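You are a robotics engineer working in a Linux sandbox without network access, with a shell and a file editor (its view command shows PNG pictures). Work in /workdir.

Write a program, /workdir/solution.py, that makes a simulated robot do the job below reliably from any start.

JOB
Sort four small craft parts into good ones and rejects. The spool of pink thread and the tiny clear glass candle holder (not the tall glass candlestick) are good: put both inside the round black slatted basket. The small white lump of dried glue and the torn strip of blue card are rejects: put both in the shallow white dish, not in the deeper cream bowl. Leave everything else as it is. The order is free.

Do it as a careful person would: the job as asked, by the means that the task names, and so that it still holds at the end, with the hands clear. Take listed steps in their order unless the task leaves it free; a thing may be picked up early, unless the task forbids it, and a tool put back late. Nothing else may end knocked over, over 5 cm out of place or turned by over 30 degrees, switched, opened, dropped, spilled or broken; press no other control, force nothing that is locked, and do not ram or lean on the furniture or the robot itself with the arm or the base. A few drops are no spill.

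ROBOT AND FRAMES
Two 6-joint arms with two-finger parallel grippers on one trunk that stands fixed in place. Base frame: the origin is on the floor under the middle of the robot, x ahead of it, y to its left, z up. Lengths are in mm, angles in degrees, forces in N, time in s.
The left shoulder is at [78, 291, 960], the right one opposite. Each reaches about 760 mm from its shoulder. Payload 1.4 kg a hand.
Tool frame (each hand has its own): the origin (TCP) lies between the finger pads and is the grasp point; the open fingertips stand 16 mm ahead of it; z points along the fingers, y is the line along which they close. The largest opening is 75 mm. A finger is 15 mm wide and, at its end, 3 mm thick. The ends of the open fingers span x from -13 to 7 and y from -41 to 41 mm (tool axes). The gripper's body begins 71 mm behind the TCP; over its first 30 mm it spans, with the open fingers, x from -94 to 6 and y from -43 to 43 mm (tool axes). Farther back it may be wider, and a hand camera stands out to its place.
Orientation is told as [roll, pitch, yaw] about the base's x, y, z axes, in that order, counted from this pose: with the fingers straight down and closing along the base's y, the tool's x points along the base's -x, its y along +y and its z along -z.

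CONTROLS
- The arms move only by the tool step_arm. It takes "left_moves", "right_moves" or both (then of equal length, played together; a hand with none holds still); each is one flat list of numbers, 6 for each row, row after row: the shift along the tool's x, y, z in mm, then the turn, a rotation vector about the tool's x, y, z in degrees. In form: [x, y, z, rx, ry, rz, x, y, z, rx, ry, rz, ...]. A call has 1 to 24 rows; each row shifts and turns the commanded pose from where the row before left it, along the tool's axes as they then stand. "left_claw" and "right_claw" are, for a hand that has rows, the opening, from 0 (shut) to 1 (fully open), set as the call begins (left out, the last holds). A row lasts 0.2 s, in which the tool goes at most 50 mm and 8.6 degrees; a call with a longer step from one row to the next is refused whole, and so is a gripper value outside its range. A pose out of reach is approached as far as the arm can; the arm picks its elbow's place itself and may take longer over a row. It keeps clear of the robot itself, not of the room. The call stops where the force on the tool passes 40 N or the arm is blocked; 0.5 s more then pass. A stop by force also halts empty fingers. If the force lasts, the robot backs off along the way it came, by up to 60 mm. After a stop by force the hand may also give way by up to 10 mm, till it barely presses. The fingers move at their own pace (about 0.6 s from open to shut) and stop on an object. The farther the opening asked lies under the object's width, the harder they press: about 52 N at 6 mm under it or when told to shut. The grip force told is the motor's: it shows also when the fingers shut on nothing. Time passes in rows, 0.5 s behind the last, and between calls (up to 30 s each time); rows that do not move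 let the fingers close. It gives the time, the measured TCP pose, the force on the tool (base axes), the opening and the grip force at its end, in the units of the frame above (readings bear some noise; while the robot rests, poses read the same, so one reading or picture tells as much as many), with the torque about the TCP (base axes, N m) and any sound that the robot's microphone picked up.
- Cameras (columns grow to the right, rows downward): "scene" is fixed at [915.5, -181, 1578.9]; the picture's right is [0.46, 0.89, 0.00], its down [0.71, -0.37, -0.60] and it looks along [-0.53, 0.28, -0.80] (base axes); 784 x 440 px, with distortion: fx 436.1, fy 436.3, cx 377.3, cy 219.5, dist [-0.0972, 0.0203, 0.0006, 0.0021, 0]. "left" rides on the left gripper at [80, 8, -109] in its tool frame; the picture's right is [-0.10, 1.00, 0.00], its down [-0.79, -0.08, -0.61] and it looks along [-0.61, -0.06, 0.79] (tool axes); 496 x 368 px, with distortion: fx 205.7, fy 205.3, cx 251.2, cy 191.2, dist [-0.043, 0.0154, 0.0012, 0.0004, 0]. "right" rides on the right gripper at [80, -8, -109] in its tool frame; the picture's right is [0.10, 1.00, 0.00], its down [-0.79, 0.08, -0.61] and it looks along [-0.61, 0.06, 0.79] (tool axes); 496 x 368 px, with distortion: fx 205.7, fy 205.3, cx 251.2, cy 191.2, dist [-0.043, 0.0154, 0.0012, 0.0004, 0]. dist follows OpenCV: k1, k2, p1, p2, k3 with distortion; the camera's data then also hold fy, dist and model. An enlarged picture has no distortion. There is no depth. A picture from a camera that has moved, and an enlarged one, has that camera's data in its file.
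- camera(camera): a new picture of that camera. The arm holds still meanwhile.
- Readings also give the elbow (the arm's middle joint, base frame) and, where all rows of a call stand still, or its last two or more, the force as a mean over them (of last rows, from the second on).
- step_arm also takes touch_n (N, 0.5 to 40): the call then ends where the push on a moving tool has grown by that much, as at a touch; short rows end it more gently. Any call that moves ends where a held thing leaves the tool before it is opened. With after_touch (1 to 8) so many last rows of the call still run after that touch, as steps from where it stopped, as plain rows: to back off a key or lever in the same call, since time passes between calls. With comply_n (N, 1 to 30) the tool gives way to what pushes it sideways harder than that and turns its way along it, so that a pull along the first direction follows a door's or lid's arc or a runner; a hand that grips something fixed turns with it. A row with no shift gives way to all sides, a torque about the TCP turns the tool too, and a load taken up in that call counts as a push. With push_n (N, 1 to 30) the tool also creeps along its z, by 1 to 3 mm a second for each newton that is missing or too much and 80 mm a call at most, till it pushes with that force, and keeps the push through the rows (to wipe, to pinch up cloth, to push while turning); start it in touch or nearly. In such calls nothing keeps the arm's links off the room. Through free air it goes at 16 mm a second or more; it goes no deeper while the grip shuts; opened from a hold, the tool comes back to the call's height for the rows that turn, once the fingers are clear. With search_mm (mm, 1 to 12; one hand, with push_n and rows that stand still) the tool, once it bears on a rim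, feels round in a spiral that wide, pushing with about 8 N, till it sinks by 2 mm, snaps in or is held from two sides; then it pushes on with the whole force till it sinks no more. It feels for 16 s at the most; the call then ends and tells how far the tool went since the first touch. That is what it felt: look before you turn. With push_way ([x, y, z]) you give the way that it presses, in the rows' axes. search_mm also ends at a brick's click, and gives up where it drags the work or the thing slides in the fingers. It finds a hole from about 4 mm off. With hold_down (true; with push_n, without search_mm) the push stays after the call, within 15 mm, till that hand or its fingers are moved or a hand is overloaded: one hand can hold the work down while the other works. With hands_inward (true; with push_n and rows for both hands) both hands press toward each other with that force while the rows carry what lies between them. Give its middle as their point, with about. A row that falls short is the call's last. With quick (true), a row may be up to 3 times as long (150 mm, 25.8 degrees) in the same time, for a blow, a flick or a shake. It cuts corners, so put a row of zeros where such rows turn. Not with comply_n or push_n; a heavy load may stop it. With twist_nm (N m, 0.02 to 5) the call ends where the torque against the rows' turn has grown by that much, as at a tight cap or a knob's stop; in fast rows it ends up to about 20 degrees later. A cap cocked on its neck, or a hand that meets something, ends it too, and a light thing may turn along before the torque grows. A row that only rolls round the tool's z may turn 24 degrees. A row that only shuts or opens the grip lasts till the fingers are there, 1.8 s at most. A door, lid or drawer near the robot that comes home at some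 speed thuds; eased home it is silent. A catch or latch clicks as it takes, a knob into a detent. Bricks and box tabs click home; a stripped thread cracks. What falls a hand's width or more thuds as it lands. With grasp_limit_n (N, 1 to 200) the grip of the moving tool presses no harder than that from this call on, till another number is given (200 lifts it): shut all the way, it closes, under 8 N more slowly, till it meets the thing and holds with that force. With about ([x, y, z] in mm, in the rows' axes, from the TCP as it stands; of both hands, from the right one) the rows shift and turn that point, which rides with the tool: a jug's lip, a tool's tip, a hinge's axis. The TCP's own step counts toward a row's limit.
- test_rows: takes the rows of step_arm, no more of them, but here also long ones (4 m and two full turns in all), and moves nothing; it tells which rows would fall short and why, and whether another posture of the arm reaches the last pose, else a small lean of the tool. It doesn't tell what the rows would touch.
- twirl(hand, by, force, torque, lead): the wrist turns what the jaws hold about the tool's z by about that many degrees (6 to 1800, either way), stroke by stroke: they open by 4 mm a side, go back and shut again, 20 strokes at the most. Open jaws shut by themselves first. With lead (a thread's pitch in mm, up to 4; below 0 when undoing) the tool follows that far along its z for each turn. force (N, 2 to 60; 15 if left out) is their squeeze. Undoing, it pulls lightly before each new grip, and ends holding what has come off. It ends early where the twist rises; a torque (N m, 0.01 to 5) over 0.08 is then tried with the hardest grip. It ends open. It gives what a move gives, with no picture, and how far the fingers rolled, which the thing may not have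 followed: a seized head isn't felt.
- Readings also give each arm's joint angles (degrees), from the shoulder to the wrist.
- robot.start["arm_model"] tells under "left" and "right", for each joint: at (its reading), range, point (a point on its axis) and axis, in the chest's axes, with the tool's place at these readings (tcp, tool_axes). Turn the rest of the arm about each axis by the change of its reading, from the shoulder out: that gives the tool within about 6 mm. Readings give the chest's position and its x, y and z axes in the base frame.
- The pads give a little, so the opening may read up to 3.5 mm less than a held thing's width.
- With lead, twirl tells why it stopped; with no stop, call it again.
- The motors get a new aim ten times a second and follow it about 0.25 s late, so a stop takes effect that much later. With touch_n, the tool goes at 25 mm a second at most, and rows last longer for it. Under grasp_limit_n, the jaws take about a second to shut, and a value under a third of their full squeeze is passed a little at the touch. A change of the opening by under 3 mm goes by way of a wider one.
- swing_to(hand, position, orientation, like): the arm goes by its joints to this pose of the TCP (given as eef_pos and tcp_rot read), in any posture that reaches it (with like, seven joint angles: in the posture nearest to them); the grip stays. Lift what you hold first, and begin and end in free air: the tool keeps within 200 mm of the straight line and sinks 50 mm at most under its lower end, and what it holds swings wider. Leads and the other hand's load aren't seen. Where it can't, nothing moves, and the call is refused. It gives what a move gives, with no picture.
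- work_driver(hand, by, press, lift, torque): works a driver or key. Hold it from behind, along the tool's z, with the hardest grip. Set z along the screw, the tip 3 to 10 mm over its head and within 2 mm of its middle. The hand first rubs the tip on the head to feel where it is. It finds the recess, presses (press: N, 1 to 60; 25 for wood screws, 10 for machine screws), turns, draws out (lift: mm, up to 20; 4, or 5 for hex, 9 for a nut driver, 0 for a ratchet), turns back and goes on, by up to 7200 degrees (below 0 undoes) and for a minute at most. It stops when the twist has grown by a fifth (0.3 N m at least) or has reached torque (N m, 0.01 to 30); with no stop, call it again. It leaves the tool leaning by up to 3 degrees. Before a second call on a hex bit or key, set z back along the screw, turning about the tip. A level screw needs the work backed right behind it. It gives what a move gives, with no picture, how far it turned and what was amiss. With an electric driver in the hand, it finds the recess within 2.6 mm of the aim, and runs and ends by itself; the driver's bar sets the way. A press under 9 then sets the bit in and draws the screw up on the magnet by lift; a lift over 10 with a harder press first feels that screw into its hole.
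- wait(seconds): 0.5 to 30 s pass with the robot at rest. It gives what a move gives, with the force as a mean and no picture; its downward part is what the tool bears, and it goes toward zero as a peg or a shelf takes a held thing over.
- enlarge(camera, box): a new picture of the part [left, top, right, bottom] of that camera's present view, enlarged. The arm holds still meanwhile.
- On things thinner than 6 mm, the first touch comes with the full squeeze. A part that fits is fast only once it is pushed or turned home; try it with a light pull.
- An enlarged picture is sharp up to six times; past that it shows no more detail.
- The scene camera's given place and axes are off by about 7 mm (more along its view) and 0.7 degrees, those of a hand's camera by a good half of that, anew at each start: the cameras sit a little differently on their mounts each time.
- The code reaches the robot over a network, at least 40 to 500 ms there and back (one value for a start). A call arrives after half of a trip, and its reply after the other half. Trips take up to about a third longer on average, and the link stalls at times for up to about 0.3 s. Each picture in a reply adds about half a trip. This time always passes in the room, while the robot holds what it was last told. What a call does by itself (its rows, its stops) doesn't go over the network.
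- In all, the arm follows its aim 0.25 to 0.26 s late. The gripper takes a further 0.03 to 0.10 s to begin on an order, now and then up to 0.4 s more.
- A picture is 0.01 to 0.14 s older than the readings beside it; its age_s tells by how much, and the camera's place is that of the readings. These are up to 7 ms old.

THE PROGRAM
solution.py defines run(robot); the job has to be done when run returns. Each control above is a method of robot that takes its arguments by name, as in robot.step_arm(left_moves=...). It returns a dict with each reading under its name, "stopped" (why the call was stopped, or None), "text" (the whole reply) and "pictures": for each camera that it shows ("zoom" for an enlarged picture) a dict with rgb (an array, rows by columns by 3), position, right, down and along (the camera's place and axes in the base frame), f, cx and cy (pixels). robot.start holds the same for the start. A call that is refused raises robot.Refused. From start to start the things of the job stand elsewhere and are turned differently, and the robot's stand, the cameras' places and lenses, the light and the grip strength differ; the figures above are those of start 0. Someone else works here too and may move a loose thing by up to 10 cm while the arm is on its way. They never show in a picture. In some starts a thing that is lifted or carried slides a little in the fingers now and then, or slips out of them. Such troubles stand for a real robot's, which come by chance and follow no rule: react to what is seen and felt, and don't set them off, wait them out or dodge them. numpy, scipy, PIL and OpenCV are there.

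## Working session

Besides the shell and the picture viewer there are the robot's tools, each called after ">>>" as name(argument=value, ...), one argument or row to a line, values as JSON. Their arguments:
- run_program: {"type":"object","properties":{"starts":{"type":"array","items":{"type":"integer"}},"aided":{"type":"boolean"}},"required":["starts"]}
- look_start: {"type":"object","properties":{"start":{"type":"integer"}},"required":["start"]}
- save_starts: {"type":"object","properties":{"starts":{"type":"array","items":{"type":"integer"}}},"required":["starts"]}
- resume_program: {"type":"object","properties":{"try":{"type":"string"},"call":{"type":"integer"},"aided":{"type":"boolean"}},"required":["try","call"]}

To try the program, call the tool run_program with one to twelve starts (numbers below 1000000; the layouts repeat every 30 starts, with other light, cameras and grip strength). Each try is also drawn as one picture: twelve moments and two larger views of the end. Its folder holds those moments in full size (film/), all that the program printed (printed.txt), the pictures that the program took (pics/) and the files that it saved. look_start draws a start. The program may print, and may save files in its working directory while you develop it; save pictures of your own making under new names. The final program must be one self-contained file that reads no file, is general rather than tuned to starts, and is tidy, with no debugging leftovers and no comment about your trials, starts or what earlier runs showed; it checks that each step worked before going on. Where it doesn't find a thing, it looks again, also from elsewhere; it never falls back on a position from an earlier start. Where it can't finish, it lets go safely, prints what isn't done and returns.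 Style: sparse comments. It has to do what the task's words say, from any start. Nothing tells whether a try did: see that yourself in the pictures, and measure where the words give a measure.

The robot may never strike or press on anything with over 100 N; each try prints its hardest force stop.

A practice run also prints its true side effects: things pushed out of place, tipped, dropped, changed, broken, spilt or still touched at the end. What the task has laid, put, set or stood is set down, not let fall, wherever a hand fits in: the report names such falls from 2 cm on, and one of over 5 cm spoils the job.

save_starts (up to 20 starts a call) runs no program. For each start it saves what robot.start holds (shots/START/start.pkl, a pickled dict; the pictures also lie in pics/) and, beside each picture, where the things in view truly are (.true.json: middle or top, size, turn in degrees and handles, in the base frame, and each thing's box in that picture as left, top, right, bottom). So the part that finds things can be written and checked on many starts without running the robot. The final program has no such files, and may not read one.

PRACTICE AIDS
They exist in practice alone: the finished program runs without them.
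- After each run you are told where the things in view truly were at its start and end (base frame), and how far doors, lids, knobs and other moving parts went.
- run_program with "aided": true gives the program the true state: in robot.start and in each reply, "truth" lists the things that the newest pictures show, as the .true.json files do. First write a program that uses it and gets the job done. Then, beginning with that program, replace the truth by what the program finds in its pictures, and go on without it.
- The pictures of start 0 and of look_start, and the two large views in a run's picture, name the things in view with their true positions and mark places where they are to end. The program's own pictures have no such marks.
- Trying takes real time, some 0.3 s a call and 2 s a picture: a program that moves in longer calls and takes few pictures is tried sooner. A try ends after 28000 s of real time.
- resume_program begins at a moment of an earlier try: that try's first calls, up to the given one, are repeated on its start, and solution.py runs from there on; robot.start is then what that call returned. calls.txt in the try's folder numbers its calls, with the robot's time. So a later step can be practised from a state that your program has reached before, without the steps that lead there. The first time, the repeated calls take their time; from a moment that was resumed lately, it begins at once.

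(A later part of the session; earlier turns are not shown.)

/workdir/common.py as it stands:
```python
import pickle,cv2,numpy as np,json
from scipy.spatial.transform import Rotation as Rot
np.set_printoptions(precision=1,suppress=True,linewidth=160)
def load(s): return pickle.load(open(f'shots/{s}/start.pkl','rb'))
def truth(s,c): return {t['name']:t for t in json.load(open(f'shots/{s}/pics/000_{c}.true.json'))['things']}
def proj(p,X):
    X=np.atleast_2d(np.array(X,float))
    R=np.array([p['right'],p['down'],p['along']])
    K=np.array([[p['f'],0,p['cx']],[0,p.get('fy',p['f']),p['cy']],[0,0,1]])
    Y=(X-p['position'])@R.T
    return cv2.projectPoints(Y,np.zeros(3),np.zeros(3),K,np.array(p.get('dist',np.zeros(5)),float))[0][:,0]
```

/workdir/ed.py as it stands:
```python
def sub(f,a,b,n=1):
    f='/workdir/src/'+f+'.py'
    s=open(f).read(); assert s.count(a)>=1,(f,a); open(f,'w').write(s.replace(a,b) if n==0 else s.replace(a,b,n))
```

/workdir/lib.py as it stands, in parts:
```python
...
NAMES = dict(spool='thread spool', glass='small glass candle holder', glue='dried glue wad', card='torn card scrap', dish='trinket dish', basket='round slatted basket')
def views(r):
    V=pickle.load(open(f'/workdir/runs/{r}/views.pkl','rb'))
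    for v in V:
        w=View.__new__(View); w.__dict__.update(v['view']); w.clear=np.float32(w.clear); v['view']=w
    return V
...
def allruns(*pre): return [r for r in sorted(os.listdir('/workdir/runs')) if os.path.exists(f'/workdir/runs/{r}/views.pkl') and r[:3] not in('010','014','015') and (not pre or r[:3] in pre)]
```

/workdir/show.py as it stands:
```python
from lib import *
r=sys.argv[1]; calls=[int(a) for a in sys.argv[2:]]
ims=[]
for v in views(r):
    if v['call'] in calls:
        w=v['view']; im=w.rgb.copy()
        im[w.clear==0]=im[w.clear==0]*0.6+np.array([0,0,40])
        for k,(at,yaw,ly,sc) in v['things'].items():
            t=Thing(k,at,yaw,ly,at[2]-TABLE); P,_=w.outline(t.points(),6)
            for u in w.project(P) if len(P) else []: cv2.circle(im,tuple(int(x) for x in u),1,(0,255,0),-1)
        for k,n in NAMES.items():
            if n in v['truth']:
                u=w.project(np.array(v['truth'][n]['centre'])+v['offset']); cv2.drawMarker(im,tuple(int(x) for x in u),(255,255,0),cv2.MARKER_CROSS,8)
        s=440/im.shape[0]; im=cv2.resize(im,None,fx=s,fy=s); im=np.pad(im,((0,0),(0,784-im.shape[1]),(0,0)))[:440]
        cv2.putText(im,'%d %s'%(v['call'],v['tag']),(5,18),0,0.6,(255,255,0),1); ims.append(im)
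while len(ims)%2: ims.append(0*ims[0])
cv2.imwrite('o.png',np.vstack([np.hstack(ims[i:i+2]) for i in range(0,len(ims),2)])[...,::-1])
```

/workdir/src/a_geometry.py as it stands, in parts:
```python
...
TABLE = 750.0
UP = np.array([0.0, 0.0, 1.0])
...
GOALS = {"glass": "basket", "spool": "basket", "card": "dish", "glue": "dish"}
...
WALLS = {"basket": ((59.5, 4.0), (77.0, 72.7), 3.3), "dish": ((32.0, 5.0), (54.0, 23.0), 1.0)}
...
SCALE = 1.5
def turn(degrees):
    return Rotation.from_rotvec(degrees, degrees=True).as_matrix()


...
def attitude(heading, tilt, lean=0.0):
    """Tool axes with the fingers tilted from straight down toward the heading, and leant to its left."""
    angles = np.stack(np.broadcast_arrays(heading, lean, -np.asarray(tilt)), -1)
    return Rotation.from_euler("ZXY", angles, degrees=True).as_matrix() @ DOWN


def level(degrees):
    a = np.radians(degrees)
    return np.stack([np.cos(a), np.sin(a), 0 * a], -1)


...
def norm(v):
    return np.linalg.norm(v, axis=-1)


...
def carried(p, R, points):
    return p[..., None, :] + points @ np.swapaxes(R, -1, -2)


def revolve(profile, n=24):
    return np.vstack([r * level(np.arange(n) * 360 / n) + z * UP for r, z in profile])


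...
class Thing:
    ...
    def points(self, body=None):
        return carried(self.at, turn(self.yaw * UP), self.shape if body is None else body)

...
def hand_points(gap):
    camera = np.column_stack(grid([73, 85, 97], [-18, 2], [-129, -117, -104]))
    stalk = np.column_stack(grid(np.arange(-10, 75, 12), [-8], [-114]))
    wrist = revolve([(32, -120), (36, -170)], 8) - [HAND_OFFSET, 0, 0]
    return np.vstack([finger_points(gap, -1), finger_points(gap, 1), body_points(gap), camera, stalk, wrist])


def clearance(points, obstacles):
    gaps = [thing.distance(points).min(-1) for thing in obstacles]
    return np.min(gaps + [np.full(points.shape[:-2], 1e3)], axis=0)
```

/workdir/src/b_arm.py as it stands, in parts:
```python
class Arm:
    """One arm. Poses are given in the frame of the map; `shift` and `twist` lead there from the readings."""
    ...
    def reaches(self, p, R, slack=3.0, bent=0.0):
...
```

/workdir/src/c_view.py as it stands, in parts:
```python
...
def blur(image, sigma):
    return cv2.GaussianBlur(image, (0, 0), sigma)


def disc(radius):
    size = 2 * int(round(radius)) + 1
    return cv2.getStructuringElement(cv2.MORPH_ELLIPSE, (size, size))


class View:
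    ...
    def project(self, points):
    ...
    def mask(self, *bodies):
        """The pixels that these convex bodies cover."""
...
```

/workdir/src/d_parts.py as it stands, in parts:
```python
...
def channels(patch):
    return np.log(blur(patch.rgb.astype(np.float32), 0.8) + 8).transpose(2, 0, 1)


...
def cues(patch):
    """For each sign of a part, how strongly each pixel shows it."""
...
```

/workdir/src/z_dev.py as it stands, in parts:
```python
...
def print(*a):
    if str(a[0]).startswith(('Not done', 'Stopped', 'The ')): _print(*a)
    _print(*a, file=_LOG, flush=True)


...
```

```bash
cd /workdir && python3 brief.py 029
```

```text
029_start301 
   GLASS mv:glass(53,-6,0)#7 s0.60(0,-1) s0.83(-1,-3) s0.79(-1,-2) g30.0 f1 f1 
   SPOOL s0.76(-1,-3) s0.71(0,-3) g26.8 f3 f3 mv:spool(-2,-1,-6)#67 
   CARD s0.88(1,-1) s0.88(0,-1) L-0.6 g17.1 f9 f9 STOP#96left !heldup#96 gap15.7 !notlowered f6 f6 mv:card(-7,-5,-11)#109 
   GLUE s1.03(1,-3) s1.06(3,-4) L-2.6 g36.9 f13 f12 mv:wad(2,0,-10)#141
029_start302 
   GLASS s0.97(0,0) s0.95(-1,-2) STOP#20left !failed#24 gap74.9 ! not inside glass none survey 
   GLASS s0.99(0,0) s0.96(-5,-2) g31.0 f19 f16 mv:glass(3,-1,-8)#61 
   SPOOL s0.88(-1,0) s0.76(-1,0) g26.9 f15 f13 mv:spool(25,6,-11)#93 
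   CARD s0.82(-1,-1) s0.83(-2,0) L1.2 g17.3 f7 f7 
   GLUE s0.70(0,1) s0.51(0,2) L2.5 g35.5 f13 mv:card(-3,-4,-8)#149 STOP#149left !putback#150 gap0.0 ! not inside card none survey
029_start305 
   GLASS s0.80(0,2) s0.85(2,1) g30.8 f0 f0 mv:glass(1,0,-4)#34 
   SPOOL s0.88(-1,1) s0.81(-2,1) g26.1 f0 f0 
   CARD s0.86(-2,0) s0.83(-2,0) L1.0 mv:card(1,-5,0)#84 g16.0 f8 f8 mv:card(-7,5,-6)#97 
   GLUE s0.78(0,-1) s0.80(0,-1) L0.7 !eased#121 gap48.8 L0.4 !eased#128 gap36.7 g36.7 f21 f21 mv:wad(-10,15,-19)#141
029_start306 
   GLASS s0.76(-2,-2) s0.76(-2,-2) g30.5 f1 f0 
   SPOOL s0.82(1,0) s0.76(2,0) g26.2 f0 f0 
   CARD s0.85(-2,3) s0.84(-3,2) L-0.2 !eased#92 gap23.2 L0.2 g15.1 f9 f9 
   GLUE s1.05(0,0) s1.09(0,0) L-0.6 mv:wad(3,-3,0)#127 g37.0 f15 f15 mv:wad(7,-3,-15)#141
029_start308 
   GLASS s1.00(-2,2) s0.99(-4,2) g30.4 f29 f26 mv:glass(11,2,-24)#34 ! not inside glass none survey over over over over over over ! not inside glass none ! peer glass True 
   SPOOL s0.76(0,0) s0.76(-3,-1) g26.8 f16 f14 mv:spool(3,1,-12)#84 
   CARD s0.89(0,1) s0.81(-1,0) L1.0 g16.9 f13 f13 mv:card(-7,4,-11)#116 
   GLUE s1.07(1,1) s0.80(0,1) L1.0 g36.1 f21 f21 mv:wad(8,1,-15)#148 mv:card(5,-2,2)#148 ! not inside glass none survey
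029_start310 
   GLASS s0.73(-1,0) mv:glass(-51,29,0)#14 s0.85(-2,-2) s0.88(-2,-2) s0.89(-4,-3) g30.1 f2 f2 mv:glass(2,0,-5)#43 
   SPOOL s0.90(0,0) s0.74(0,-2) g26.2 f0 f0 nudge#78 
   CARD s0.84(1,-1) s0.77(0,0) L2.5 g16.4 f12 f12 nudge#110 mv:card(-3,3,-7)#112 
   GLUE s0.92(0,-3) s0.94(0,-2) L2.0 g35.3 f20 f20 mv:wad(8,-1,-18)#145 nudge#145 nudge#146
029_start311 
   GLASS s0.95(-1,2) s0.90(-5,2) g31.2 f43 f45 mv:glass(16,7,-46)#34 
   SPOOL s0.83(-1,0) s0.80(-1,0) g26.8 f35 f34 mv:spool(42,0,-43)#67 
   CARD s0.86(0,0) s0.80(-2,-1) L1.4 g17.4 f11 STOP#90left !putback#91 gap0.0 ! not inside card none survey 
   CARD s0.83(0,0) s0.77(0,0) L2.1 g17.2 f10 f11 mv:card(-2,5,-10)#132 
   GLUE s0.89(0,0) s0.86(0,0) L2.4 g35.6 f18 f18 mv:wad(15,0,-18)#165 mv:card(-4,4,0)#165
029_start313 
   GLASS s0.88(-2,5) s0.95(-3,2) g31.0 f1 f1 
   SPOOL s0.80(-2,1) s0.73(-4,1) g26.1 f0 f0 
   CARD s0.90(0,2) s0.85(-2,2) L0.6 !eased#90 gap23.5 L0.4 g17.4 f9 f9 mv:card(6,8,-7)#104 
   GLUE s0.95(-1,-1) s0.99(-1,-1) L2.9 !eased#126 gap49.3 L3.0 g36.2 f6 f6 mv:wad(-5,-3,-6)#142
029_start323 
   GLASS s0.86(0,0) s0.87(0,1) g30.9 f16 f13 mv:glass(6,2,-14)#34 
   SPOOL s0.78(-1,-2) s0.63(4,0) g27.1 f12 f10 mv:spool(1,0,-5)#68 nudge#68 
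   CARD s0.78(5,-7) s0.76(5,-8) L-6.5 L-6.3 mv:card(12,4,0)#98 g17.4 f13 f12 nudge#112 mv:card(2,4,-3)#112 
   GLUE s0.97(-3,0) s1.06(-3,1) L-2.3 g35.7 f18 f18 mv:card(1,4,0)#142 mv:wad(-1,8,-13)#145 nudge#145 mv:card(2,-5,2)#145 mv:wad(-1,5,-3)#146 nudge#146
029_start324 
   GLASS s0.97(-2,0) s0.89(-2,0) g30.0 f39 f39 mv:glass(19,4,-40)#34 
   SPOOL s0.93(-4,0) s0.78(-4,-1) g26.0 f44 f41 mv:spool(10,11,-45)#65 mv:glass(2,4,0)#65 
   CARD s0.77(-2,0) s0.74(-2,0) L2.8 g17.5 f14 f15 mv:card(-1,4,-6)#98 
   GLUE s1.13(1,1) s0.84(0,2) L2.1 !eased#119 gap48.6 L2.3 g39.5 f19 f20 mv:wad(4,4,-14)#133 mv:card(-6,6,-2)#133
029_start328 
   GLASS mv:basket(26,-68,0)#10 s0.79(-2,-1) s0.85(-9,-4) g30.7 f35 ! follow #25 scene ['basket 1.40 at [ 795. -109.] yaw 0 err [-0.8  0.5]', 'dish 1.15 at [637.  79.] yaw 0 err [ 0.8 -0.5]'] f35 f34 mv:glass(13,2,-36)#38 
   SPOOL s0.77(-3,1) s0.73(-5,1) g26.9 f31 f31 mv:spool(29,34,-42)#69 
   CARD s0.82(0,0) s0.77(0,2) L-5.2 L-5.6 g16.8 f14 f15 nudge#109 STOP#109left !heldup#109 gap5.5 !notlowered nudge#110 STOP#110left !putback#110 gap0.0 
   GLUE s1.05(3,-1) s1.08(1,-3) L-4.7 L-5.4 mv:wad(4,-1,0)#140 g37.0 f17 f16 mv:wad(1,0,-18)#152
029_start329 
   GLASS s0.91(0,6) s0.94(0,5) g30.0 f37 f37 mv:glass(11,4,-41)#37 
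   SPOOL s0.77(-1,0) s0.73(-1,0) g27.1 f34 f34 mv:spool(16,-14,-35)#70 nudge#70 mv:glass(16,9,0)#70 
   CARD s0.87(-1,1) s0.85(-1,0) L1.5 g17.2 f10 f10 nudge#103 mv:card(9,5,-5)#105 
   GLUE s1.02(-11,1) s0.90(-10,1) L0.4 g34.6 f19 f19 mv:wad(9,4,-12)#139 mv:card(8,4,-1)#139
```

View /workdir/runs/029_start328/film.png

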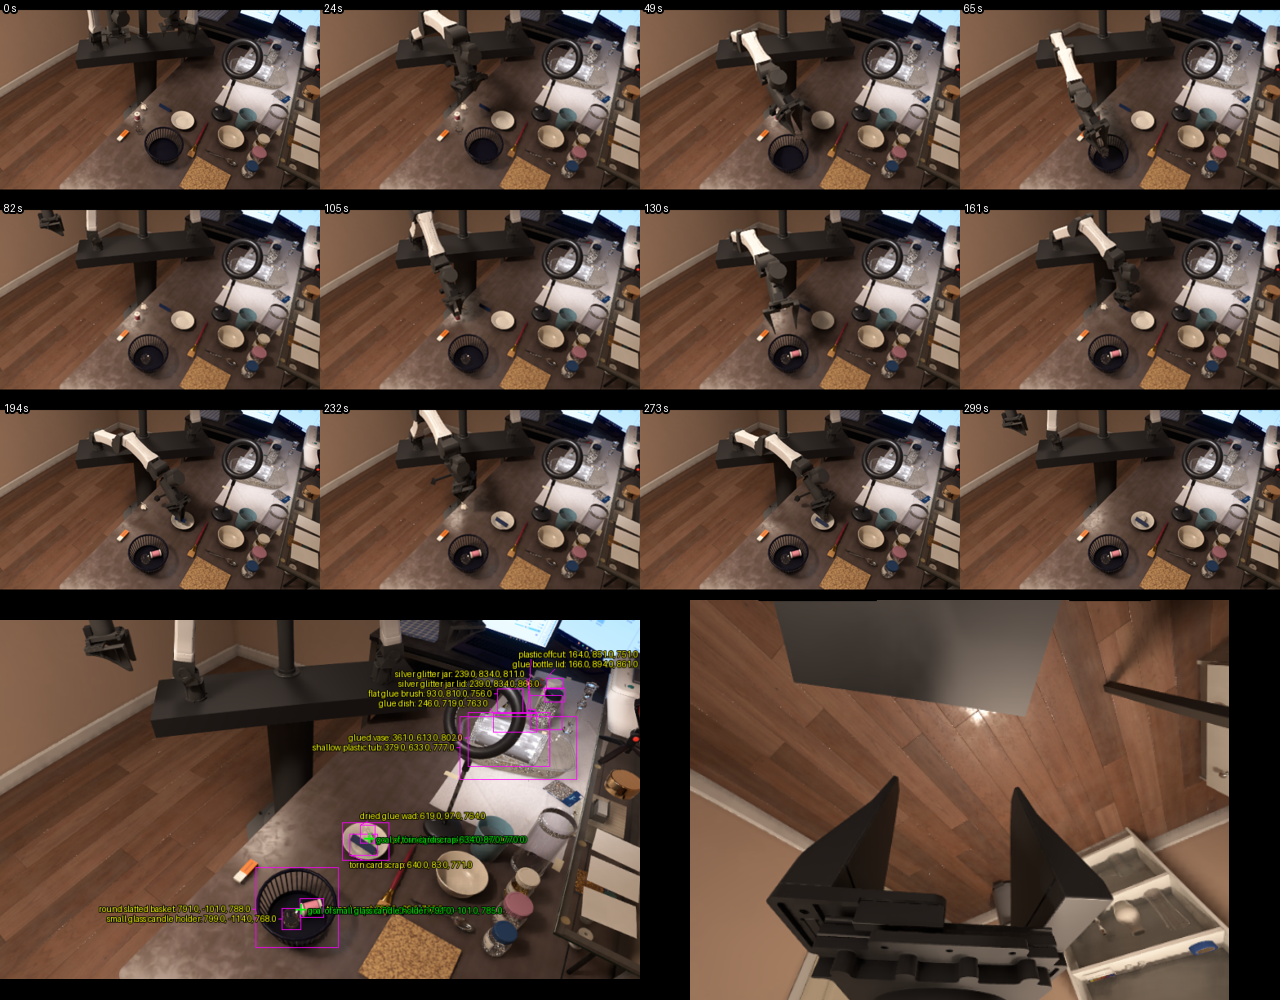

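```bash
cd /workdir && grep -H "MOVED round\|MOVED trinket" runs/*/dev.txt | cut -c1-150; echo; for r in 022 023 024 028 029; do python3 brief.py $r | grep -E "^0|GLASS|SPOOL" | grep -oE "^0[0-9_a-z]+|f[0-9]+ mv:(glass|spool)\([-0-9,]+\)" | tr '\n' ' ' | sed 's/ 0\([0-9][0-9]_\)/\n0\1/g'; echo; done | grep -E "f[234][0-9]"; cat t_plan.py; cat lib.py
```

```text
runs/011_start22/dev.txt:  MOVED trinket dish [544.0, 69.0, 762.0] [547.0, 72.0, 762.0] call 27
runs/012_start10/dev.txt:  MOVED round slatted basket [638.0, -23.0, 788.0] [633.0, -26.0, 788.0] call 54
runs/012_start15/dev.txt:  MOVED trinket dish [564.0, 12.0, 762.0] [565.0, -84.0, 762.0] call 65
runs/012_start27/dev.txt:  MOVED trinket dish [591.0, 60.0, 762.0] [592.0, 63.0, 762.0] call 91
runs/013_start24/dev.txt:  MOVED trinket dish [617.0, 115.0, 762.0] [582.0, 67.0, 762.0] call 213
runs/013_start24/dev.txt:  MOVED trinket dish [582.0, 67.0, 762.0] [585.0, 66.0, 762.0] call 261
runs/013_start24/dev.txt:  MOVED trinket dish [585.0, 66.0, 762.0] [595.0, 58.0, 762.0] call 278
runs/016_start0/dev.txt:  MOVED round slatted basket [660.0, 2.0, 788.0] [664.0, 3.0, 788.0] call 32
runs/016_start9/dev.txt:  MOVED round slatted basket [736.0, -68.0, 788.0] [742.0, -67.0, 788.0] call 158
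runs/018_start24/dev.txt:  MOVED round slatted basket [793.0, -120.0, 788.0] [775.0, -64.0, 788.0] call 70
runs/022_start16/dev.txt:  MOVED round slatted basket [747.0, -146.0, 788.0] [746.0, -150.0, 788.0] call 29
runs/022_start16/dev.txt:  MOVED round slatted basket [746.0, -150.0, 788.0] [745.0, -154.0, 788.0] call 31
runs/023_start223/dev.txt:  MOVED trinket dish [491.0, 99.0, 763.0] [498.0, 99.0, 762.0] call 101
runs/028_start307/dev.txt:  MOVED round slatted basket [624.0, -34.0, 788.0] [583.0, -103.0, 788.0] call 10
runs/028_start307/dev.txt:  MOVED round slatted basket [583.0, -103.0, 788.0] [575.0, -116.0, 788.0] call 11
runs/028_start323/dev.txt:  MOVED round slatted basket [729.0, -68.0, 788.0] [725.0, -65.0, 788.0] call 34
runs/028_start323/dev.txt:  MOVED round slatted basket [725.0, -65.0, 788.0] [712.0, -76.0, 788.0] call 232
runs/029_start328/dev.txt:  MOVED round slatted basket [765.0, -33.0, 788.0] [791.0, -101.0, 788.0] call 10

022_start11 f40 mv:glass(19,4,-40) f34 mv:spool(8,41,-45)
022_start22 f34 mv:glass(9,3,-35) f32 mv:spool(13,45,-43)
022_start29 f38 mv:glass(18,5,-40) f32 mv:spool(24,-27,-42) 
023_start201 f27 mv:glass(12,4,-21) f11 mv:spool(0,-1,-7)
023_start204 f42 mv:glass(21,4,-42) f39 mv:spool(12,20,-39)
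023_start218 f27 mv:glass(9,1,-20) f16 mv:spool(5,0,-12)
024_start204 f38 mv:glass(18,4,-37) f41 mv:spool(-1,8,-39)
028_start309 f28 mv:glass(6,4,-27) f15 mv:spool(27,-20,-25)
029_start308 f26 mv:glass(11,2,-24) f14 mv:spool(3,1,-12)
029_start311 f45 mv:glass(16,7,-46) f34 mv:spool(42,0,-43)
029_start324 f39 mv:glass(19,4,-40) f41 mv:spool(10,11,-45)
029_start328 f34 mv:glass(13,2,-36) f31 mv:spool(29,34,-42)
029_start329 f37 mv:glass(11,4,-41) f34 mv:spool(16,-14,-35) 
import time,sys,glob
src=''.join(open(f).read() for f in ['src/a_geometry.py','src/b_arm.py','src/e_plan.py'])
kinds=sys.argv[1].split(',')
for a in sys.argv[2:]:
    o,n=a.split('=>'); assert o in src,o; src=src.replace(o,n)
exec(src)
from common import load,truth
from dev import SP,GL,WD,CD,DI,BK
from multiprocessing import Pool
class Rb: pass
def one(s):
    T={}
    for c in('scene','left','right'): T.update(truth(s,c))
    rb=Rb();rb.start=load(s);arm=Arm(rb,'right')
    th={k:Thing(k,T[n]['centre'],T[n]['yaw']+110*(k=='glue') if k in('card','glue') else 0) for k,n in dict(spool=SP,glass=GL,glue=WD,card=CD,dish=DI,basket=BK).items()}
    d=norm((th[GOALS[kinds[0]]].at-arm.base)[:2]); out='%2d d%d '%(s,d);t=time.time(); F=[]
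    for k in kinds:
        part=th.pop(k);goal=th[GOALS[k]]
        g=plan_grasp(arm,part,list(th.values()),goal,[],None)
        if g is None: out+=k+' NOGRASP | ';continue
        p,R,gap=g;held=(part.points()-p)@R; gp={'spool':37,'glass':40,'card':27,'glue':45}[k]
        r=plan_release(arm,held,R,gp,goal,list(th.values()),[])
        if r is None: out+=k+' NOPLACE | ';continue
        P=carried(r[0],r[1],held); c=P.mean(0)
        room=clearance(np.vstack([P,carried(r[0],r[1],np.vstack([finger_points(gp,1),finger_points(gp,-1)]))]),[th[kinds[0]]] if k!=kinds[0] else [])
        th[k]=Thing(k,c,part.yaw+rotvec(r[1]@R.T)[2],floor=4)
        f=c[2]-goal.surface(goal.at)-(held@R[2]).mean()+(held@R[2]).min(); F.append(f)
        out+='%s f%2.0f %s wall %.0f | '%(k[:3],f,r[2].round().astype(int),clearance(carried(r[0],r[1],hand_points(gp)),[goal]))
    return d,out+' room %.0f'%room,F,room
R=sorted(Pool(2).map(one,range(30)))
for r in R: print(r[1])
print('falls',np.mean([r[2] for r in R],0).round(1),np.max([r[2] for r in R],0).round(1),'n>20',(np.array([r[2] for r in R])>20).sum(0),'room',np.sort([r[3] for r in R]).round().astype(int))
import glob,pickle,sys,time
exec(''.join(open(f).read() for f in sorted(glob.glob('/workdir/src/*.py')) if 'z_dev' not in f))
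np.set_printoptions(precision=1, suppress=True, linewidth=220, legacy='1.25')
NAMES = dict(spool='thread spool', glass='small glass candle holder', glue='dried glue wad', card='torn card scrap', dish='trinket dish', basket='round slatted basket')
def views(r):
    V=pickle.load(open(f'/workdir/runs/{r}/views.pkl','rb'))
    for v in V:
        w=View.__new__(View); w.__dict__.update(v['view']); w.clear=np.float32(w.clear); v['view']=w
    return V
import os
def allruns(*pre): return [r for r in sorted(os.listdir('/workdir/runs')) if os.path.exists(f'/workdir/runs/{r}/views.pkl') and r[:3] not in('010','014','015') and (not pre or r[:3] in pre)]
```

```bash
cd /workdir && python3 t_plan.py glass,spool | tail -14; grep -E "fall|steer|lowered|picked" runs/029_start311/dev.txt | head -24 | cut -c1-220
```

```text
 2 d697 gla f14 [25 -6 11 14 12] wall 7 | spo f 9 [-17   0   0   2   9] wall 7 |  room 12
16 d704 gla f15 [ 22   6 -11  15  12] wall 6 | spo f14 [-21  -2   3   3  13] wall 8 |  room 13
23 d708 gla f20 [ 23   7 -13  17  17] wall 6 | spo f13 [-22  -1   2   3  13] wall 7 |  room 14
 9 d708 gla f16 [20  6 -7 15 13] wall 6 | spo f13 [-22  -1   2   3  13] wall 7 |  room 12
27 d708 gla f20 [22  6 -7 16 16] wall 7 | spo f14 [-20   0  -1   4  13] wall 7 |  room 11
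 8 d712 gla f22 [22 -8 11 18 18] wall 6 | spo f14 [-21   1  -3   5  13] wall 6 |  room 12
21 d714 gla f25 [21 -8 11 18 21] wall 7 | spo f15 [-20   0   0   1  14] wall 7 |  room 11
19 d735 gla f34 [-16  12   1  12  32] wall 6 | spo f23 [10 -9  6 21 19] wall 8 |  room 11
11 d753 gla f35 [-20 -10   6  17  32] wall 4 | spo f32 [ -3  22 -10  24  28] wall 7 |  room 12
22 d753 gla f36 [-16 -13  10  19  32] wall 4 | spo f34 [-27  24 -18  17  31] wall 8 |  room 11
28 d753 gla f36 [-14 -14  10  20  32] wall 4 | spo f32 [-17  26 -14  20  29] wall 7 |  room 11
24 d754 gla f35 [-15 -13   7  19  32] wall 3 | spo f35 [-18  26  -1   9  33] wall 8 |  room 12
29 d765 gla f40 [-24  12  -6  19  36] wall 4 | spo f35 [-41  12  -9  15  32] wall 6 |  room 8
falls [12.9 10. ] [39.8 34.8] n>20 [9 6] room [ 8  9 11 11 11 11 11 11 12 12 12 12 12 12 12 12 13 13 13 13 13 13 13 13 13 13 13 13 14 14]
  picked  #23 tips 53.4 cmd [ 2.4  2.4 10.4] F [ 6.1  2.9 -2.1] gap 31.2 15.3 obj(tool) [ 4.  -5.  19.7] z 803.0 tilt 1
  fall 43 [-19.6  15.3  -8.3  23.2  39.1]
  fall 45 [-19.7  14.3  -7.2  24.6  41. ]
    steer #27 miss [ 1.5 -0.2  4. ] z 132 cmd [ 0.4  4.1 -5. ] F [5.4 2.1 1.2] room 60.3
    steer #28 miss [-0.6  0.9 -3.6] z 112 cmd [ 1.   3.2 -1.3] F [-5.1 -2.   1.8] room 34.4
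    steer #30 miss [-1.1  0.2 -2.5] z 102 cmd [2.1 3.  1.1] F [-5.9 -3.2  0.8] room 26.2
    steer #31 miss [1.8 1.7 4.9] z 89 cmd [ 0.2  1.3 -3.8] F [-9.4 -3.8  1.9] room 21.7
    steer #32 miss [-0.9  0.1 -2.2] z 77 cmd [ 1.1  1.3 -1.6] F [-10.9  -4.    2.9] room 3.3
  lowered #33 tips 62.2 cmd [ 1.1  1.3 -1.6] F [-10.9  -4.    2.9] gap 31.0 15.3 obj(tool) [ 5.7 -0.4 17. ] z 814.0 tilt 26
  picked  #54 tips 62.3 cmd [ 0.1  1.9 11.3] F [ 5.6  3.  -1.6] gap 26.8 15.0 obj(tool) [10.3  0.6 15.7] z 810.0 tilt 1
  fall 35 [-32.5  -3.7   1.9  14.4  32.4]
  fall 34 [-32.   -4.6   1.6  15.1  31.8]
    steer #58 miss [-1.3  1.6 -3.3] z 140 cmd [ 3.1 -1.4 -0.6] F [-9.4 -2.6  0.9] room 60.8
    steer #59 miss [ 2.7 -0.7  6. ] z 120 cmd [ 0.4 -0.7 -6.6] F [3.5 1.8 0.9] room 51.2
    steer #60 miss [ 1.3 -1.1  2.4] z 120 cmd [-0.9  0.5 -9. ] F [ 0.  -0.3  1.9] room 47.4
    steer #62 miss [-1.  -1.6 -2.8] z 103 cmd [ 0.   2.1 -6.2] F [-2.  -0.5  1.9] room 26.9
    steer #63 miss [ 0.5 -0.  -3.1] z 90 cmd [-0.5  2.2 -3.1] F [-13.8  -4.8   1.2] room 15.7
    steer #64 miss [-0.3 -0.2  2.8] z 78 cmd [-0.2  2.4 -5.9] F [-3.8 -1.4  1.5] room 10.0
    steer #65 miss [ 0.1  0.4 -0.5] z 78 cmd [-0.4  2.  -5.4] F [ 5.8  2.7 -0.6] room 7.0
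  lowered #66 tips 64.8 cmd [-0.4  2.  -5.4] F [ 5.8  2.7 -0.6] gap 26.8 15.5 obj(tool) [13.  -3.4 12.3] z 811.0 tilt 17
  picked  #89 tips 42.5 cmd [ 2.1 -0.4  9. ] F [ 2.3  0.2 -1.3] gap 17.4 2.6 obj(tool) [-1.9 -0.3 12.3] z 799.0 tilt 2
  fall 11 [ 2.  10.5  1.  11.4  0. ]
  picked  #121 tips 41.6 cmd [-0.1  2.9 10.4] F [ 4.4  2.8 -1.5] gap 17.2 4.4 obj(tool) [ 2.1  2.7 10.1] z 799.0 tilt 2
  fall 10 [  1.5 -10.5  -1.3   7.2   0. ]
```

```bash
cd /workdir && cat > t_glob.py <<'EOF'
import sys
exec(''.join(open(f).read() for f in ['src/a_geometry.py','src/b_arm.py','src/e_plan.py']))
from common import load
class Rb: pass
rb=Rb();rb.start=load(11);arm=Arm(rb,'right');print(arm.base, rb.start['arm_model']['right']['range'])
rng=np.random.default_rng(1)
for d in (735,755,765):
  goal=Thing('basket',arm.base+d*level(20))
  for sw in (0,30,60,90,115):
    mid=np.array([-10,0,45,sw,45,0.]);best=None
    for sc in (1,.6,.3,.15,.08,.04):
        x=mid+sc*rng.normal(size=(5000,6))*[25,25,15,8,15,20];x[0]=mid
        x[:,3]=np.clip(x[:,3],sw-10,sw+10)
        R=attitude(20,x[:,4],x[:,5])@turn(x[:,3,None]*UP)
        c=goal.at+x[:,:1]*level(20)+x[:,1:2]*level(110)+x[:,2:3]*UP
        p=c-R@np.array([7,0,17.])
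        ok=arm.reaches(p,R,slack=2)&(norm((c-goal.at)[:,:2])<50)
        i=np.flatnonzero(ok)
        P=carried(p[i],R[i],hand_points(40))
        room=np.minimum(clearance(P,[goal]),P[:,hand_points(40)[:,2]<-50,2].min(1)-TABLE-12)
        cost=x[i,2]+5*np.maximum(4-room,0)
        if len(i): mid=x[i[cost.argmin()]];best=cost.min()
    print(d,sw,'fall %.0f'%(best-18),mid.round())
EOF
python3 t_glob.py
```

```text
[  60.  -300.1  960. ] [[-148.0, 173.0], [-88.0, 118.0], [0.0, 0.0], [2.0, 175.0], [-88.0, 88.0], [2.0, 178.0], [-118.0, 118.0]]
735 0 fall 29 [-2.  0. 47. -9. 61.  8.]
735 30 fall 30 [  7.  24.  48.  25.  63. -11.]
735 60 fall 47 [-11.   5.  -3.  69.  52. -21.]
735 90 fall 49 [ 23.  -5.  33.  85.  61. -36.]
735 115 fall 54 [-12.  -1.  72. 105.  45. -19.]
755 0 fall 37 [-8. -5. 55. -3. 66.  2.]
755 30 fall 38 [ -8.  -2.  56.  20.  65. -19.]
755 60 fall 53 [-26.   2.   4.  67.  54. -22.]
755 90 fall 53 [-20.   8.   3.  80.  54. -26.]
755 115 fall 57 [-23.  11.   6. 105.  47. -33.]
765 0 fall 41 [-17. -11.  59.  -3.  66.  -1.]
765 30 fall 41 [-17.   2.  59.  20.  66. -18.]
765 60 fall 46 [-19.   1.  64.  50.  62. -48.]
765 90 fall 57 [-19.   6.   6.  91.  55. -34.]
765 115 fall 59 [-25.  -4.   8. 106.  49. -39.]
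```

```bash
cd /workdir && sed -n 1,200p runs/029_start302/dev.txt | grep -n -B8 -A6 "STOP call 20" | cut -c1-260; grep -n "^2[0-4]\b\|^ *2[0-4][ :]" runs/029_start302/calls.txt | cut -c1-200; python3 - <<'EOF'
from lib import *
for v in views('029_start308'):
    if v['tag']=='inside': print(v['call'],v['args'],v['view'].position.round())
EOF
```

```text
21-  look #11 ['basket', 'dish'] twist [-3.2 -1.9  1.7] shift [-2.3  0.3  0.9] mounts 1
22-  spot glass 0.97 at [554. -82.] yaw 0 err [-0.1  0.1] (close 0.97)
23-  plan tilt 45 yaw 0 roll 0 gap 56 r 539 skew 23
24-  look #15 ['basket', 'dish'] twist [-2.9 -2.   2.2] shift [-2.7 -2.3  0.1] mounts 1
25-  spot glass 0.95 at [552. -85.] yaw 0 err [-1.9 -2.7] (close 0.95)
26-  plan tilt 45 yaw 0 roll 0 gap 56 r 537 skew 23
27-  down    #18 tips 15.3 cmd [-0.9  0.9 -6.3] F [-0.1  0.5  2.4] gap 56.0 0.0 obj(tool) [ 5.9  2.7 19. ] z 764.0 tilt 0
28-  shut    #19 tips 15.5 cmd [-2.1  0.3 -6.4] F [ 0.4 -0.2  1.6] gap 29.8 15.8 obj(tool) [ 6.7 -0.9 18.5] z 764.0 tilt 0
29:  STOP call 20 stopped in row 15 (right hand): the held thing left the tool; the commanded pose is now the measured one
30-  ! failed #24 tips 105.4 cmd [1.7 1.7 9.6] F [ 1.4  1.1 -1.3] gap 74.9 0.0 obj(tool) [64.  -0.4 88.3] z 764.0 tilt 0
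31-! not inside glass none
32-SURVEY ['glass']
33-  sight glass 0.81 at [543. -95.] yaw 0 err [-0.9 -2.5]
34-  sight glass 0.79 at [542. -96.] yaw 0 err [-1.4 -2.8]
35-  sight glass 0.82 at [544. -95.] yaw 0 err [ 0.  -2.4]
20:20 39.0 s step_arm
21:21 39.8 s step_arm
22:22 41.5 s step_arm
23:23 43.5 s step_arm
24:24 44.9 s step_arm
40 ('glass',) [ 541. -936. 1451.]
59 ('glass',) [ 513. -216.  938.]
90 ('spool',) [ 541. -936. 1451.]
123 ('card',) [ 541. -936. 1451.]
155 ('glue',) [ 541. -936. 1451.]
158 ('glass',) [ 541. -936. 1451.]
159 ('card',) [ 541. -936. 1451.]
```

```bash
cd /workdir && python3 show.py 029_start308 40 59 158
```

```text
(no output)
```

View /workdir/o.png

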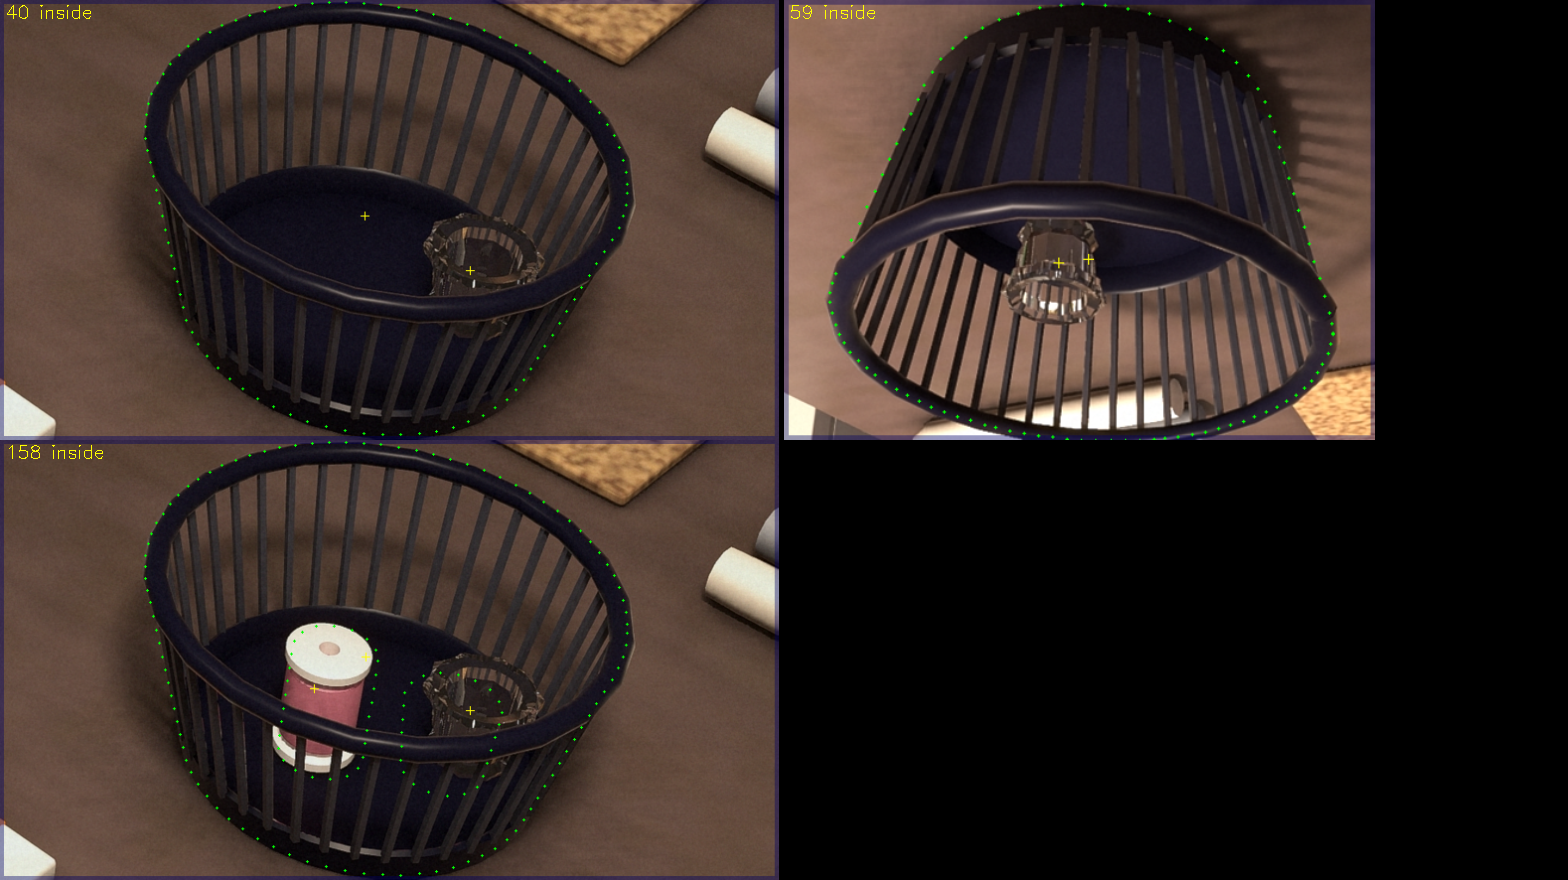

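```bash
cd /workdir && cat t_in.py; cat > t_in2.py <<'EOF'
from lib import *
def area(view,container,hi,r0,thr):
    (foot, floor), (rim, top), _ = WALLS[container.kind]
    patch = view.patch(container.at + 15 * UP, 170)
    inside = patch.mask(container.points(revolve([(rim - 7, top)]))) * np.uint8(patch.clear)
    bottom = inside & patch.mask(container.points(revolve([(foot - 2, floor),(foot-r0,hi)])))
    if bottom.sum()<500: return -1
    signs, (red, green, _) = cues(patch), channels(patch)
    red = blur(red, 0.8)
    def beside(other):
        return 1 - cv2.dilate(cv2.morphologyEx(np.uint8(other), cv2.MORPH_OPEN, disc(2 * SCALE)), disc(4 * SCALE))
    spool = np.uint8((signs["pink"] > 0.5) | (red > np.median(red[bottom > 0]) + 1.2))
    shown = (cv2.morphologyEx(red, cv2.MORPH_TOPHAT, disc(5 * SCALE)) > thr) * bottom * beside(spool)
    shown = cv2.morphologyEx(np.uint8(shown > 0.5), cv2.MORPH_CLOSE, disc(3 * SCALE))
    window = disc((16 + 3) * SCALE)
    return cv2.minMaxLoc(blur(cv2.filter2D(shown / SCALE ** 2, -1, window), SCALE))[1]
P=[(4,2,.25),(10,2,.25),(12,1,.25),(10,2,.2)]
pos,neg=[],[]
for r in allruns('018','019','022','023','024','028','029'):
    for v in views(r):
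        if 'basket' not in v['things']: continue
        T=v['truth'];w=v['view'];b=Thing('basket',v['things']['basket'][0])
        if NAMES['glass'] not in T: continue
        if w.position[2]<1200 and v['tag']!='inside' : continue
        if w.f[0]<600: continue
        uv=w.project(b.points())
        if uv.min()<-20 or (uv>w.size+20).any() or v['tag']=='inside' and GOALS[v['args'][0]]!='basket' and 0: continue
        if v['tag']=='sight' and any(k!=v['args'][0] for k in []): continue
        if v['tag']=='sight': w=copy.copy(w); w.clear=np.ones_like(w.clear)
        isin=norm((np.array(T[NAMES['glass']]['centre'])-T[NAMES['basket']]['centre'])[:2])<70
        a=[round(area(w,b,*p)) for p in P]
        (pos if isin else neg).append((a,r,v['call']))
print(len(pos),len(neg))
for x in sorted(pos)[:14]: print('pos',x)
for x in sorted(neg,key=lambda x:-max(x[0]))[:8]: print('neg',x)
EOF
python3 t_in2.py
```

```text
from lib import *
R={};H=Thing.holds
import lib
lib.LEAST_AREA={k:0 for k in GOALS}
_m=match_part
_mm=cv2.minMaxLoc;A=[0]
def mm(x):
    r=_mm(x)
    if x.dtype==np.float64: A[0]=r[1]
    return r
cv2.minMaxLoc=mm
for r in allruns(*sys.argv[1:]):
    for i,v in enumerate(views(r)):
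        w=v['view']
        if w.size[0]<600 or w.f[0]<700 or v.get('tag')=='close' or (v.get('tag')=='sight' and v['call']>60): continue
        for kind,k in GOALS.items():
            if NAMES[k] not in v['truth'] or NAMES[kind] not in v['truth']: continue
            C=Thing(k,v['truth'][NAMES[k]]['centre']+v['offset'])
            if (sample(w.clear,w.project(C.at+revolve([(50,10)])))<1).any(): continue
            c=v['truth'][NAMES[kind]]['centre']+v['offset']; there=C.holds(Thing(kind,c))
            lib.Thing.holds=lambda *a:True; p=find_inside(w,kind,C); lib.Thing.holds=H
            R.setdefault((kind,bool(there)),[]).append((int(A[0]) if p else 0, int(norm((p.at-c)[:2])) if p and there else r[9:]))
for k in sorted(R):
    print(k,len(R[k]),sorted(R[k],key=lambda x:x[0]*(1 if k[1] else -1))[:12])
    if k[1]: print('    err',sorted([x[1] for x in R[k]])[::-1][:25])
192 59
pos ([25, 25, 25, 74], '023_start207', 257)
pos ([28, 28, 28, 76], '023_start207', 228)
pos ([42, 42, 50, 78], '023_start207', 135)
pos ([52, 127, 156, 222], '029_start308', 59)
pos ([79, 79, 80, 103], '023_start207', 102)
pos ([143, 143, 143, 162], '028_start323', 318)
pos ([148, 148, 148, 185], '024_start250', 311)
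pos ([160, 160, 160, 243], '028_start320', 117)
pos ([162, 162, 162, 200], '024_start250', 209)
pos ([165, 165, 165, 242], '028_start320', 190)
pos ([166, 166, 166, 260], '028_start320', 67)
pos ([170, 170, 170, 212], '024_start250', 269)
pos ([170, 170, 170, 224], '024_start250', 74)
pos ([170, 170, 170, 264], '024_start250', 212)
neg ([109, 109, 109, 331], '018_start27', 111)
neg ([128, 128, 128, 327], '018_start27', 3)
neg ([127, 127, 127, 321], '018_start27', 109)
neg ([93, 93, 93, 287], '018_start27', 5)
neg ([100, 100, 100, 273], '018_start27', 59)
neg ([118, 118, 118, 272], '023_start2', 38)
neg ([83, 83, 83, 267], '018_start27', 61)
neg ([95, 95, 95, 207], '028_start305', 3)
```

```bash
cd /workdir && python3 - <<'EOF'
s=open('t_in2.py').read()
s=s.replace("(red, green, _) = cues","(red, green, blue) = cues")
s=s.replace("shown = (cv2.morphologyEx(red, cv2.MORPH_TOPHAT, disc(5 * SCALE)) > thr) * bottom * beside(spool)",
"warm = red - blur(blue, 0.8)\n    shown = (cv2.morphologyEx(red, cv2.MORPH_TOPHAT, disc(5 * SCALE)) > -thr if thr<0 else warm > np.percentile(warm[bottom>0],30) + thr) * bottom * beside(spool)")
s=s.replace("P=[(4,2,.25),(10,2,.25),(12,1,.25),(10,2,.2)]","P=[(10,2,.15),(10,2,.2),(10,2,.25),(10,2,.3),(10,2,-.25)]")
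s=s.replace("for x in sorted(pos)[:14]","for j in range(len(P)): print(P[j],sorted(x[0][j] for x in pos)[:12],sorted(x[0][j] for x in neg)[-6:])\nfor x in sorted(pos)[:8]")
open('t_in2.py','w').write(s)
EOF
python3 t_in2.py
```

```text
192 59
(10, 2, 0.15) [88, 118, 133, 172, 261, 316, 319, 429, 445, 445, 451, 452] [565, 578, 780, 780, 793, 793]
(10, 2, 0.2) [20, 46, 60, 120, 223, 225, 230, 237, 306, 311, 416, 418] [206, 269, 470, 470, 509, 509]
(10, 2, 0.25) [2, 4, 6, 86, 87, 93, 110, 193, 297, 301, 313, 321] [112, 123, 172, 172, 188, 188]
(10, 2, 0.3) [0, 2, 6, 12, 18, 18, 88, 147, 162, 168, 195, 215] [71, 82, 85, 85, 103, 103]
(10, 2, -0.25) [25, 28, 42, 79, 127, 143, 148, 160, 162, 165, 166, 170] [100, 103, 109, 118, 127, 128]
pos ([88, 20, 6, 6, 25], '023_start207', 257)
pos ([118, 46, 2, 2, 28], '023_start207', 228)
pos ([133, 120, 110, 88, 79], '023_start207', 102)
pos ([172, 60, 4, 0, 42], '023_start207', 135)
pos ([261, 225, 193, 162, 173], '022_start29', 40)
pos ([316, 306, 297, 285, 194], '024_start228', 75)
pos ([319, 311, 301, 293, 200], '024_start228', 144)
pos ([429, 418, 408, 398, 258], '024_start228', 40)
neg ([793, 509, 172, 85, 16], '022_start2', 5)
neg ([793, 509, 172, 85, 16], '023_start2', 5)
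neg ([780, 470, 188, 103, 12], '022_start2', 3)
neg ([780, 470, 188, 103, 12], '023_start2', 3)
neg ([578, 128, 1, 0, 83], '018_start27', 61)
neg ([565, 79, 0, 0, 118], '023_start2', 38)
neg ([556, 100, 1, 0, 100], '018_start27', 59)
neg ([555, 97, 3, 0, 128], '018_start27', 3)
```

```bash
cd /workdir && python3 - <<'EOF'
s=open('t_in2.py').read()
import re
a=s.index("    shown = (cv2.morph"); b=s.index("\n",a)
s=s[:a]+"    shown = (thr[0]*cv2.morphologyEx(red, cv2.MORPH_TOPHAT, disc(5 * SCALE)) + warm - np.percentile(warm[bottom>0],50) > thr[1]) * bottom * beside(spool)"+s[b:]
s=s.replace("P=[(10,2,.15),(10,2,.2),(10,2,.25),(10,2,.3),(10,2,-.25)]","P=[(10,2,(0,.22)),(10,2,(0,.26)),(10,2,(.5,.3)),(10,2,(.5,.35)),(10,2,(1,.4)),(10,2,(1,.45)),(10,2,(1,.5))]")
open('t_in2.py','w').write(s)
EOF
python3 t_in2.py
```

```text
192 59
(10, 2, (0, 0.22)) [0, 2, 5, 6, 6, 58, 59, 91, 110, 124, 132, 133] [121, 126, 135, 135, 151, 151]
(10, 2, (0, 0.26)) [0, 0, 0, 2, 6, 15, 16, 32, 74, 75, 80, 82] [83, 85, 89, 89, 90, 99]
(10, 2, (0.5, 0.3)) [0, 2, 6, 96, 164, 166, 167, 167, 171, 176, 176, 179] [62, 67, 67, 71, 71, 81]
(10, 2, (0.5, 0.35)) [0, 1, 5, 80, 99, 103, 110, 111, 111, 112, 112, 118] [19, 21, 21, 27, 32, 61]
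(10, 2, (1, 0.4)) [0, 1, 5, 94, 164, 172, 177, 178, 179, 180, 186, 189] [71, 77, 80, 88, 91, 94]
(10, 2, (1, 0.45)) [0, 0, 4, 79, 138, 141, 144, 145, 147, 150, 151, 151] [31, 31, 33, 36, 41, 42]
(10, 2, (1, 0.5)) [0, 0, 0, 76, 122, 124, 124, 124, 124, 124, 126, 131] [9, 11, 12, 13, 14, 16]
pos ([0, 0, 0, 0, 0, 0, 0], '023_start207', 135)
pos ([2, 2, 2, 1, 1, 0, 0], '023_start207', 228)
pos ([5, 0, 206, 156, 277, 247, 219], '022_start29', 74)
pos ([6, 0, 211, 153, 280, 251, 221], '022_start29', 157)
pos ([6, 6, 6, 5, 5, 4, 0], '023_start207', 257)
pos ([58, 15, 222, 99, 306, 232, 155], '029_start313', 75)
pos ([59, 16, 225, 103, 313, 223, 159], '029_start313', 152)
pos ([91, 74, 96, 80, 94, 79, 76], '023_start207', 102)
neg ([151, 83, 71, 8, 21, 1, 0], '022_start2', 5)
neg ([151, 83, 71, 8, 21, 1, 0], '023_start2', 5)
neg ([135, 90, 67, 8, 18, 5, 1], '022_start2', 3)
neg ([135, 89, 67, 8, 17, 5, 0], '023_start2', 3)
neg ([126, 99, 81, 61, 46, 14, 1], '024_start254', 3)
neg ([121, 26, 5, 0, 0, 0, 0], '028_start304', 3)
neg ([116, 89, 62, 19, 0, 0, 0], '028_start320', 3)
neg ([107, 56, 18, 0, 0, 0, 0], '028_start317', 3)
```

```bash
cd /workdir && cat > /tmp/e2.py <<'EOF'
import sys; sys.path.insert(0,'/workdir')
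from ed import sub
sub('d_parts','''    bottom = inside & patch.mask(container.points(revolve([(foot - 2, floor)])))''','''    bottom = inside & patch.mask(container.points(revolve([(foot - 2, floor), (foot - 2, floor + 6)])))''')
sub('d_parts','''    signs, (red, green, _) = cues(patch), channels(patch)
    red = blur(red, 0.8)
''','''    signs, (red, green, blue) = cues(patch), channels(patch)
    red, warm = blur(red, 0.8), blur(red - blue, 0.8)
''')
sub('d_parts','''        shown = (cv2.morphologyEx(red, cv2.MORPH_TOPHAT, disc(5 * SCALE)) > 0.25) * bottom * beside(spool)
''','''        sparkle = cv2.morphologyEx(red, cv2.MORPH_TOPHAT, disc(5 * SCALE))
        shown = (sparkle + warm - np.median(warm[bottom > 0])) * bottom * beside(spool)
''')
sub('a_geometry','LEAST_AREA = {"glass": 200,','LEAST_AREA = {"glass": 65,')
EOF
python3 /tmp/e2.py && python3 t_in.py 018 019 022 023 024 028 029 | cut -c1-330
```

```text
('card', False) 139 [(3976, '329'), (3909, '329'), (3543, '329'), (3519, '329'), (3222, '228'), (3222, '228'), (1997, '228'), (1997, '228'), (1976, '228'), (1976, '228'), (1952, '228'), (1952, '228')]
('glass', False) 73 [(16, '27'), (12, '27'), (12, '16'), (12, '223'), (12, '223'), (5, '2'), (5, '204'), (5, '204'), (4, '0'), (4, '0'), (4, '27'), (4, '241')]
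('glass', True) 147 [(0, 194), (0, 194), (0, 45), (92, 12), (95, 12), (99, 11), (152, 15), (153, 3), (154, 21), (159, 5), (166, 21), (173, 3)]
    err [194, 194, 45, 24, 21, 21, 21, 16, 16, 15, 15, 14, 14, 12, 12, 12, 11, 10, 10, 9, 9, 9, 9, 9, 8]
('glue', False) 139 [(214, '305'), (213, '305'), (154, '305'), (143, '305'), (75, '22'), (75, '319'), (72, '207'), (72, '319'), (71, '207'), (70, '207'), (64, '302'), (60, '319')]
('spool', False) 121 [(858, '207'), (856, '207'), (856, '207'), (107, '11'), (91, '201'), (77, '254'), (73, '307'), (71, '307'), (67, '310'), (66, '250'), (64, '319'), (58, '228')]
('spool', True) 99 [(227, 3), (231, 3), (235, 0), (236, 0), (251, 3), (252, 3), (257, 2), (261, 2), (263, 1), (267, 1), (318, 3), (321, 4)]
    err [101, 99, 97, 16, 15, 8, 8, 7, 6, 6, 6, 5, 4, 4, 4, 4, 4, 4, 3, 3, 3, 3, 3, 3, 3]
```

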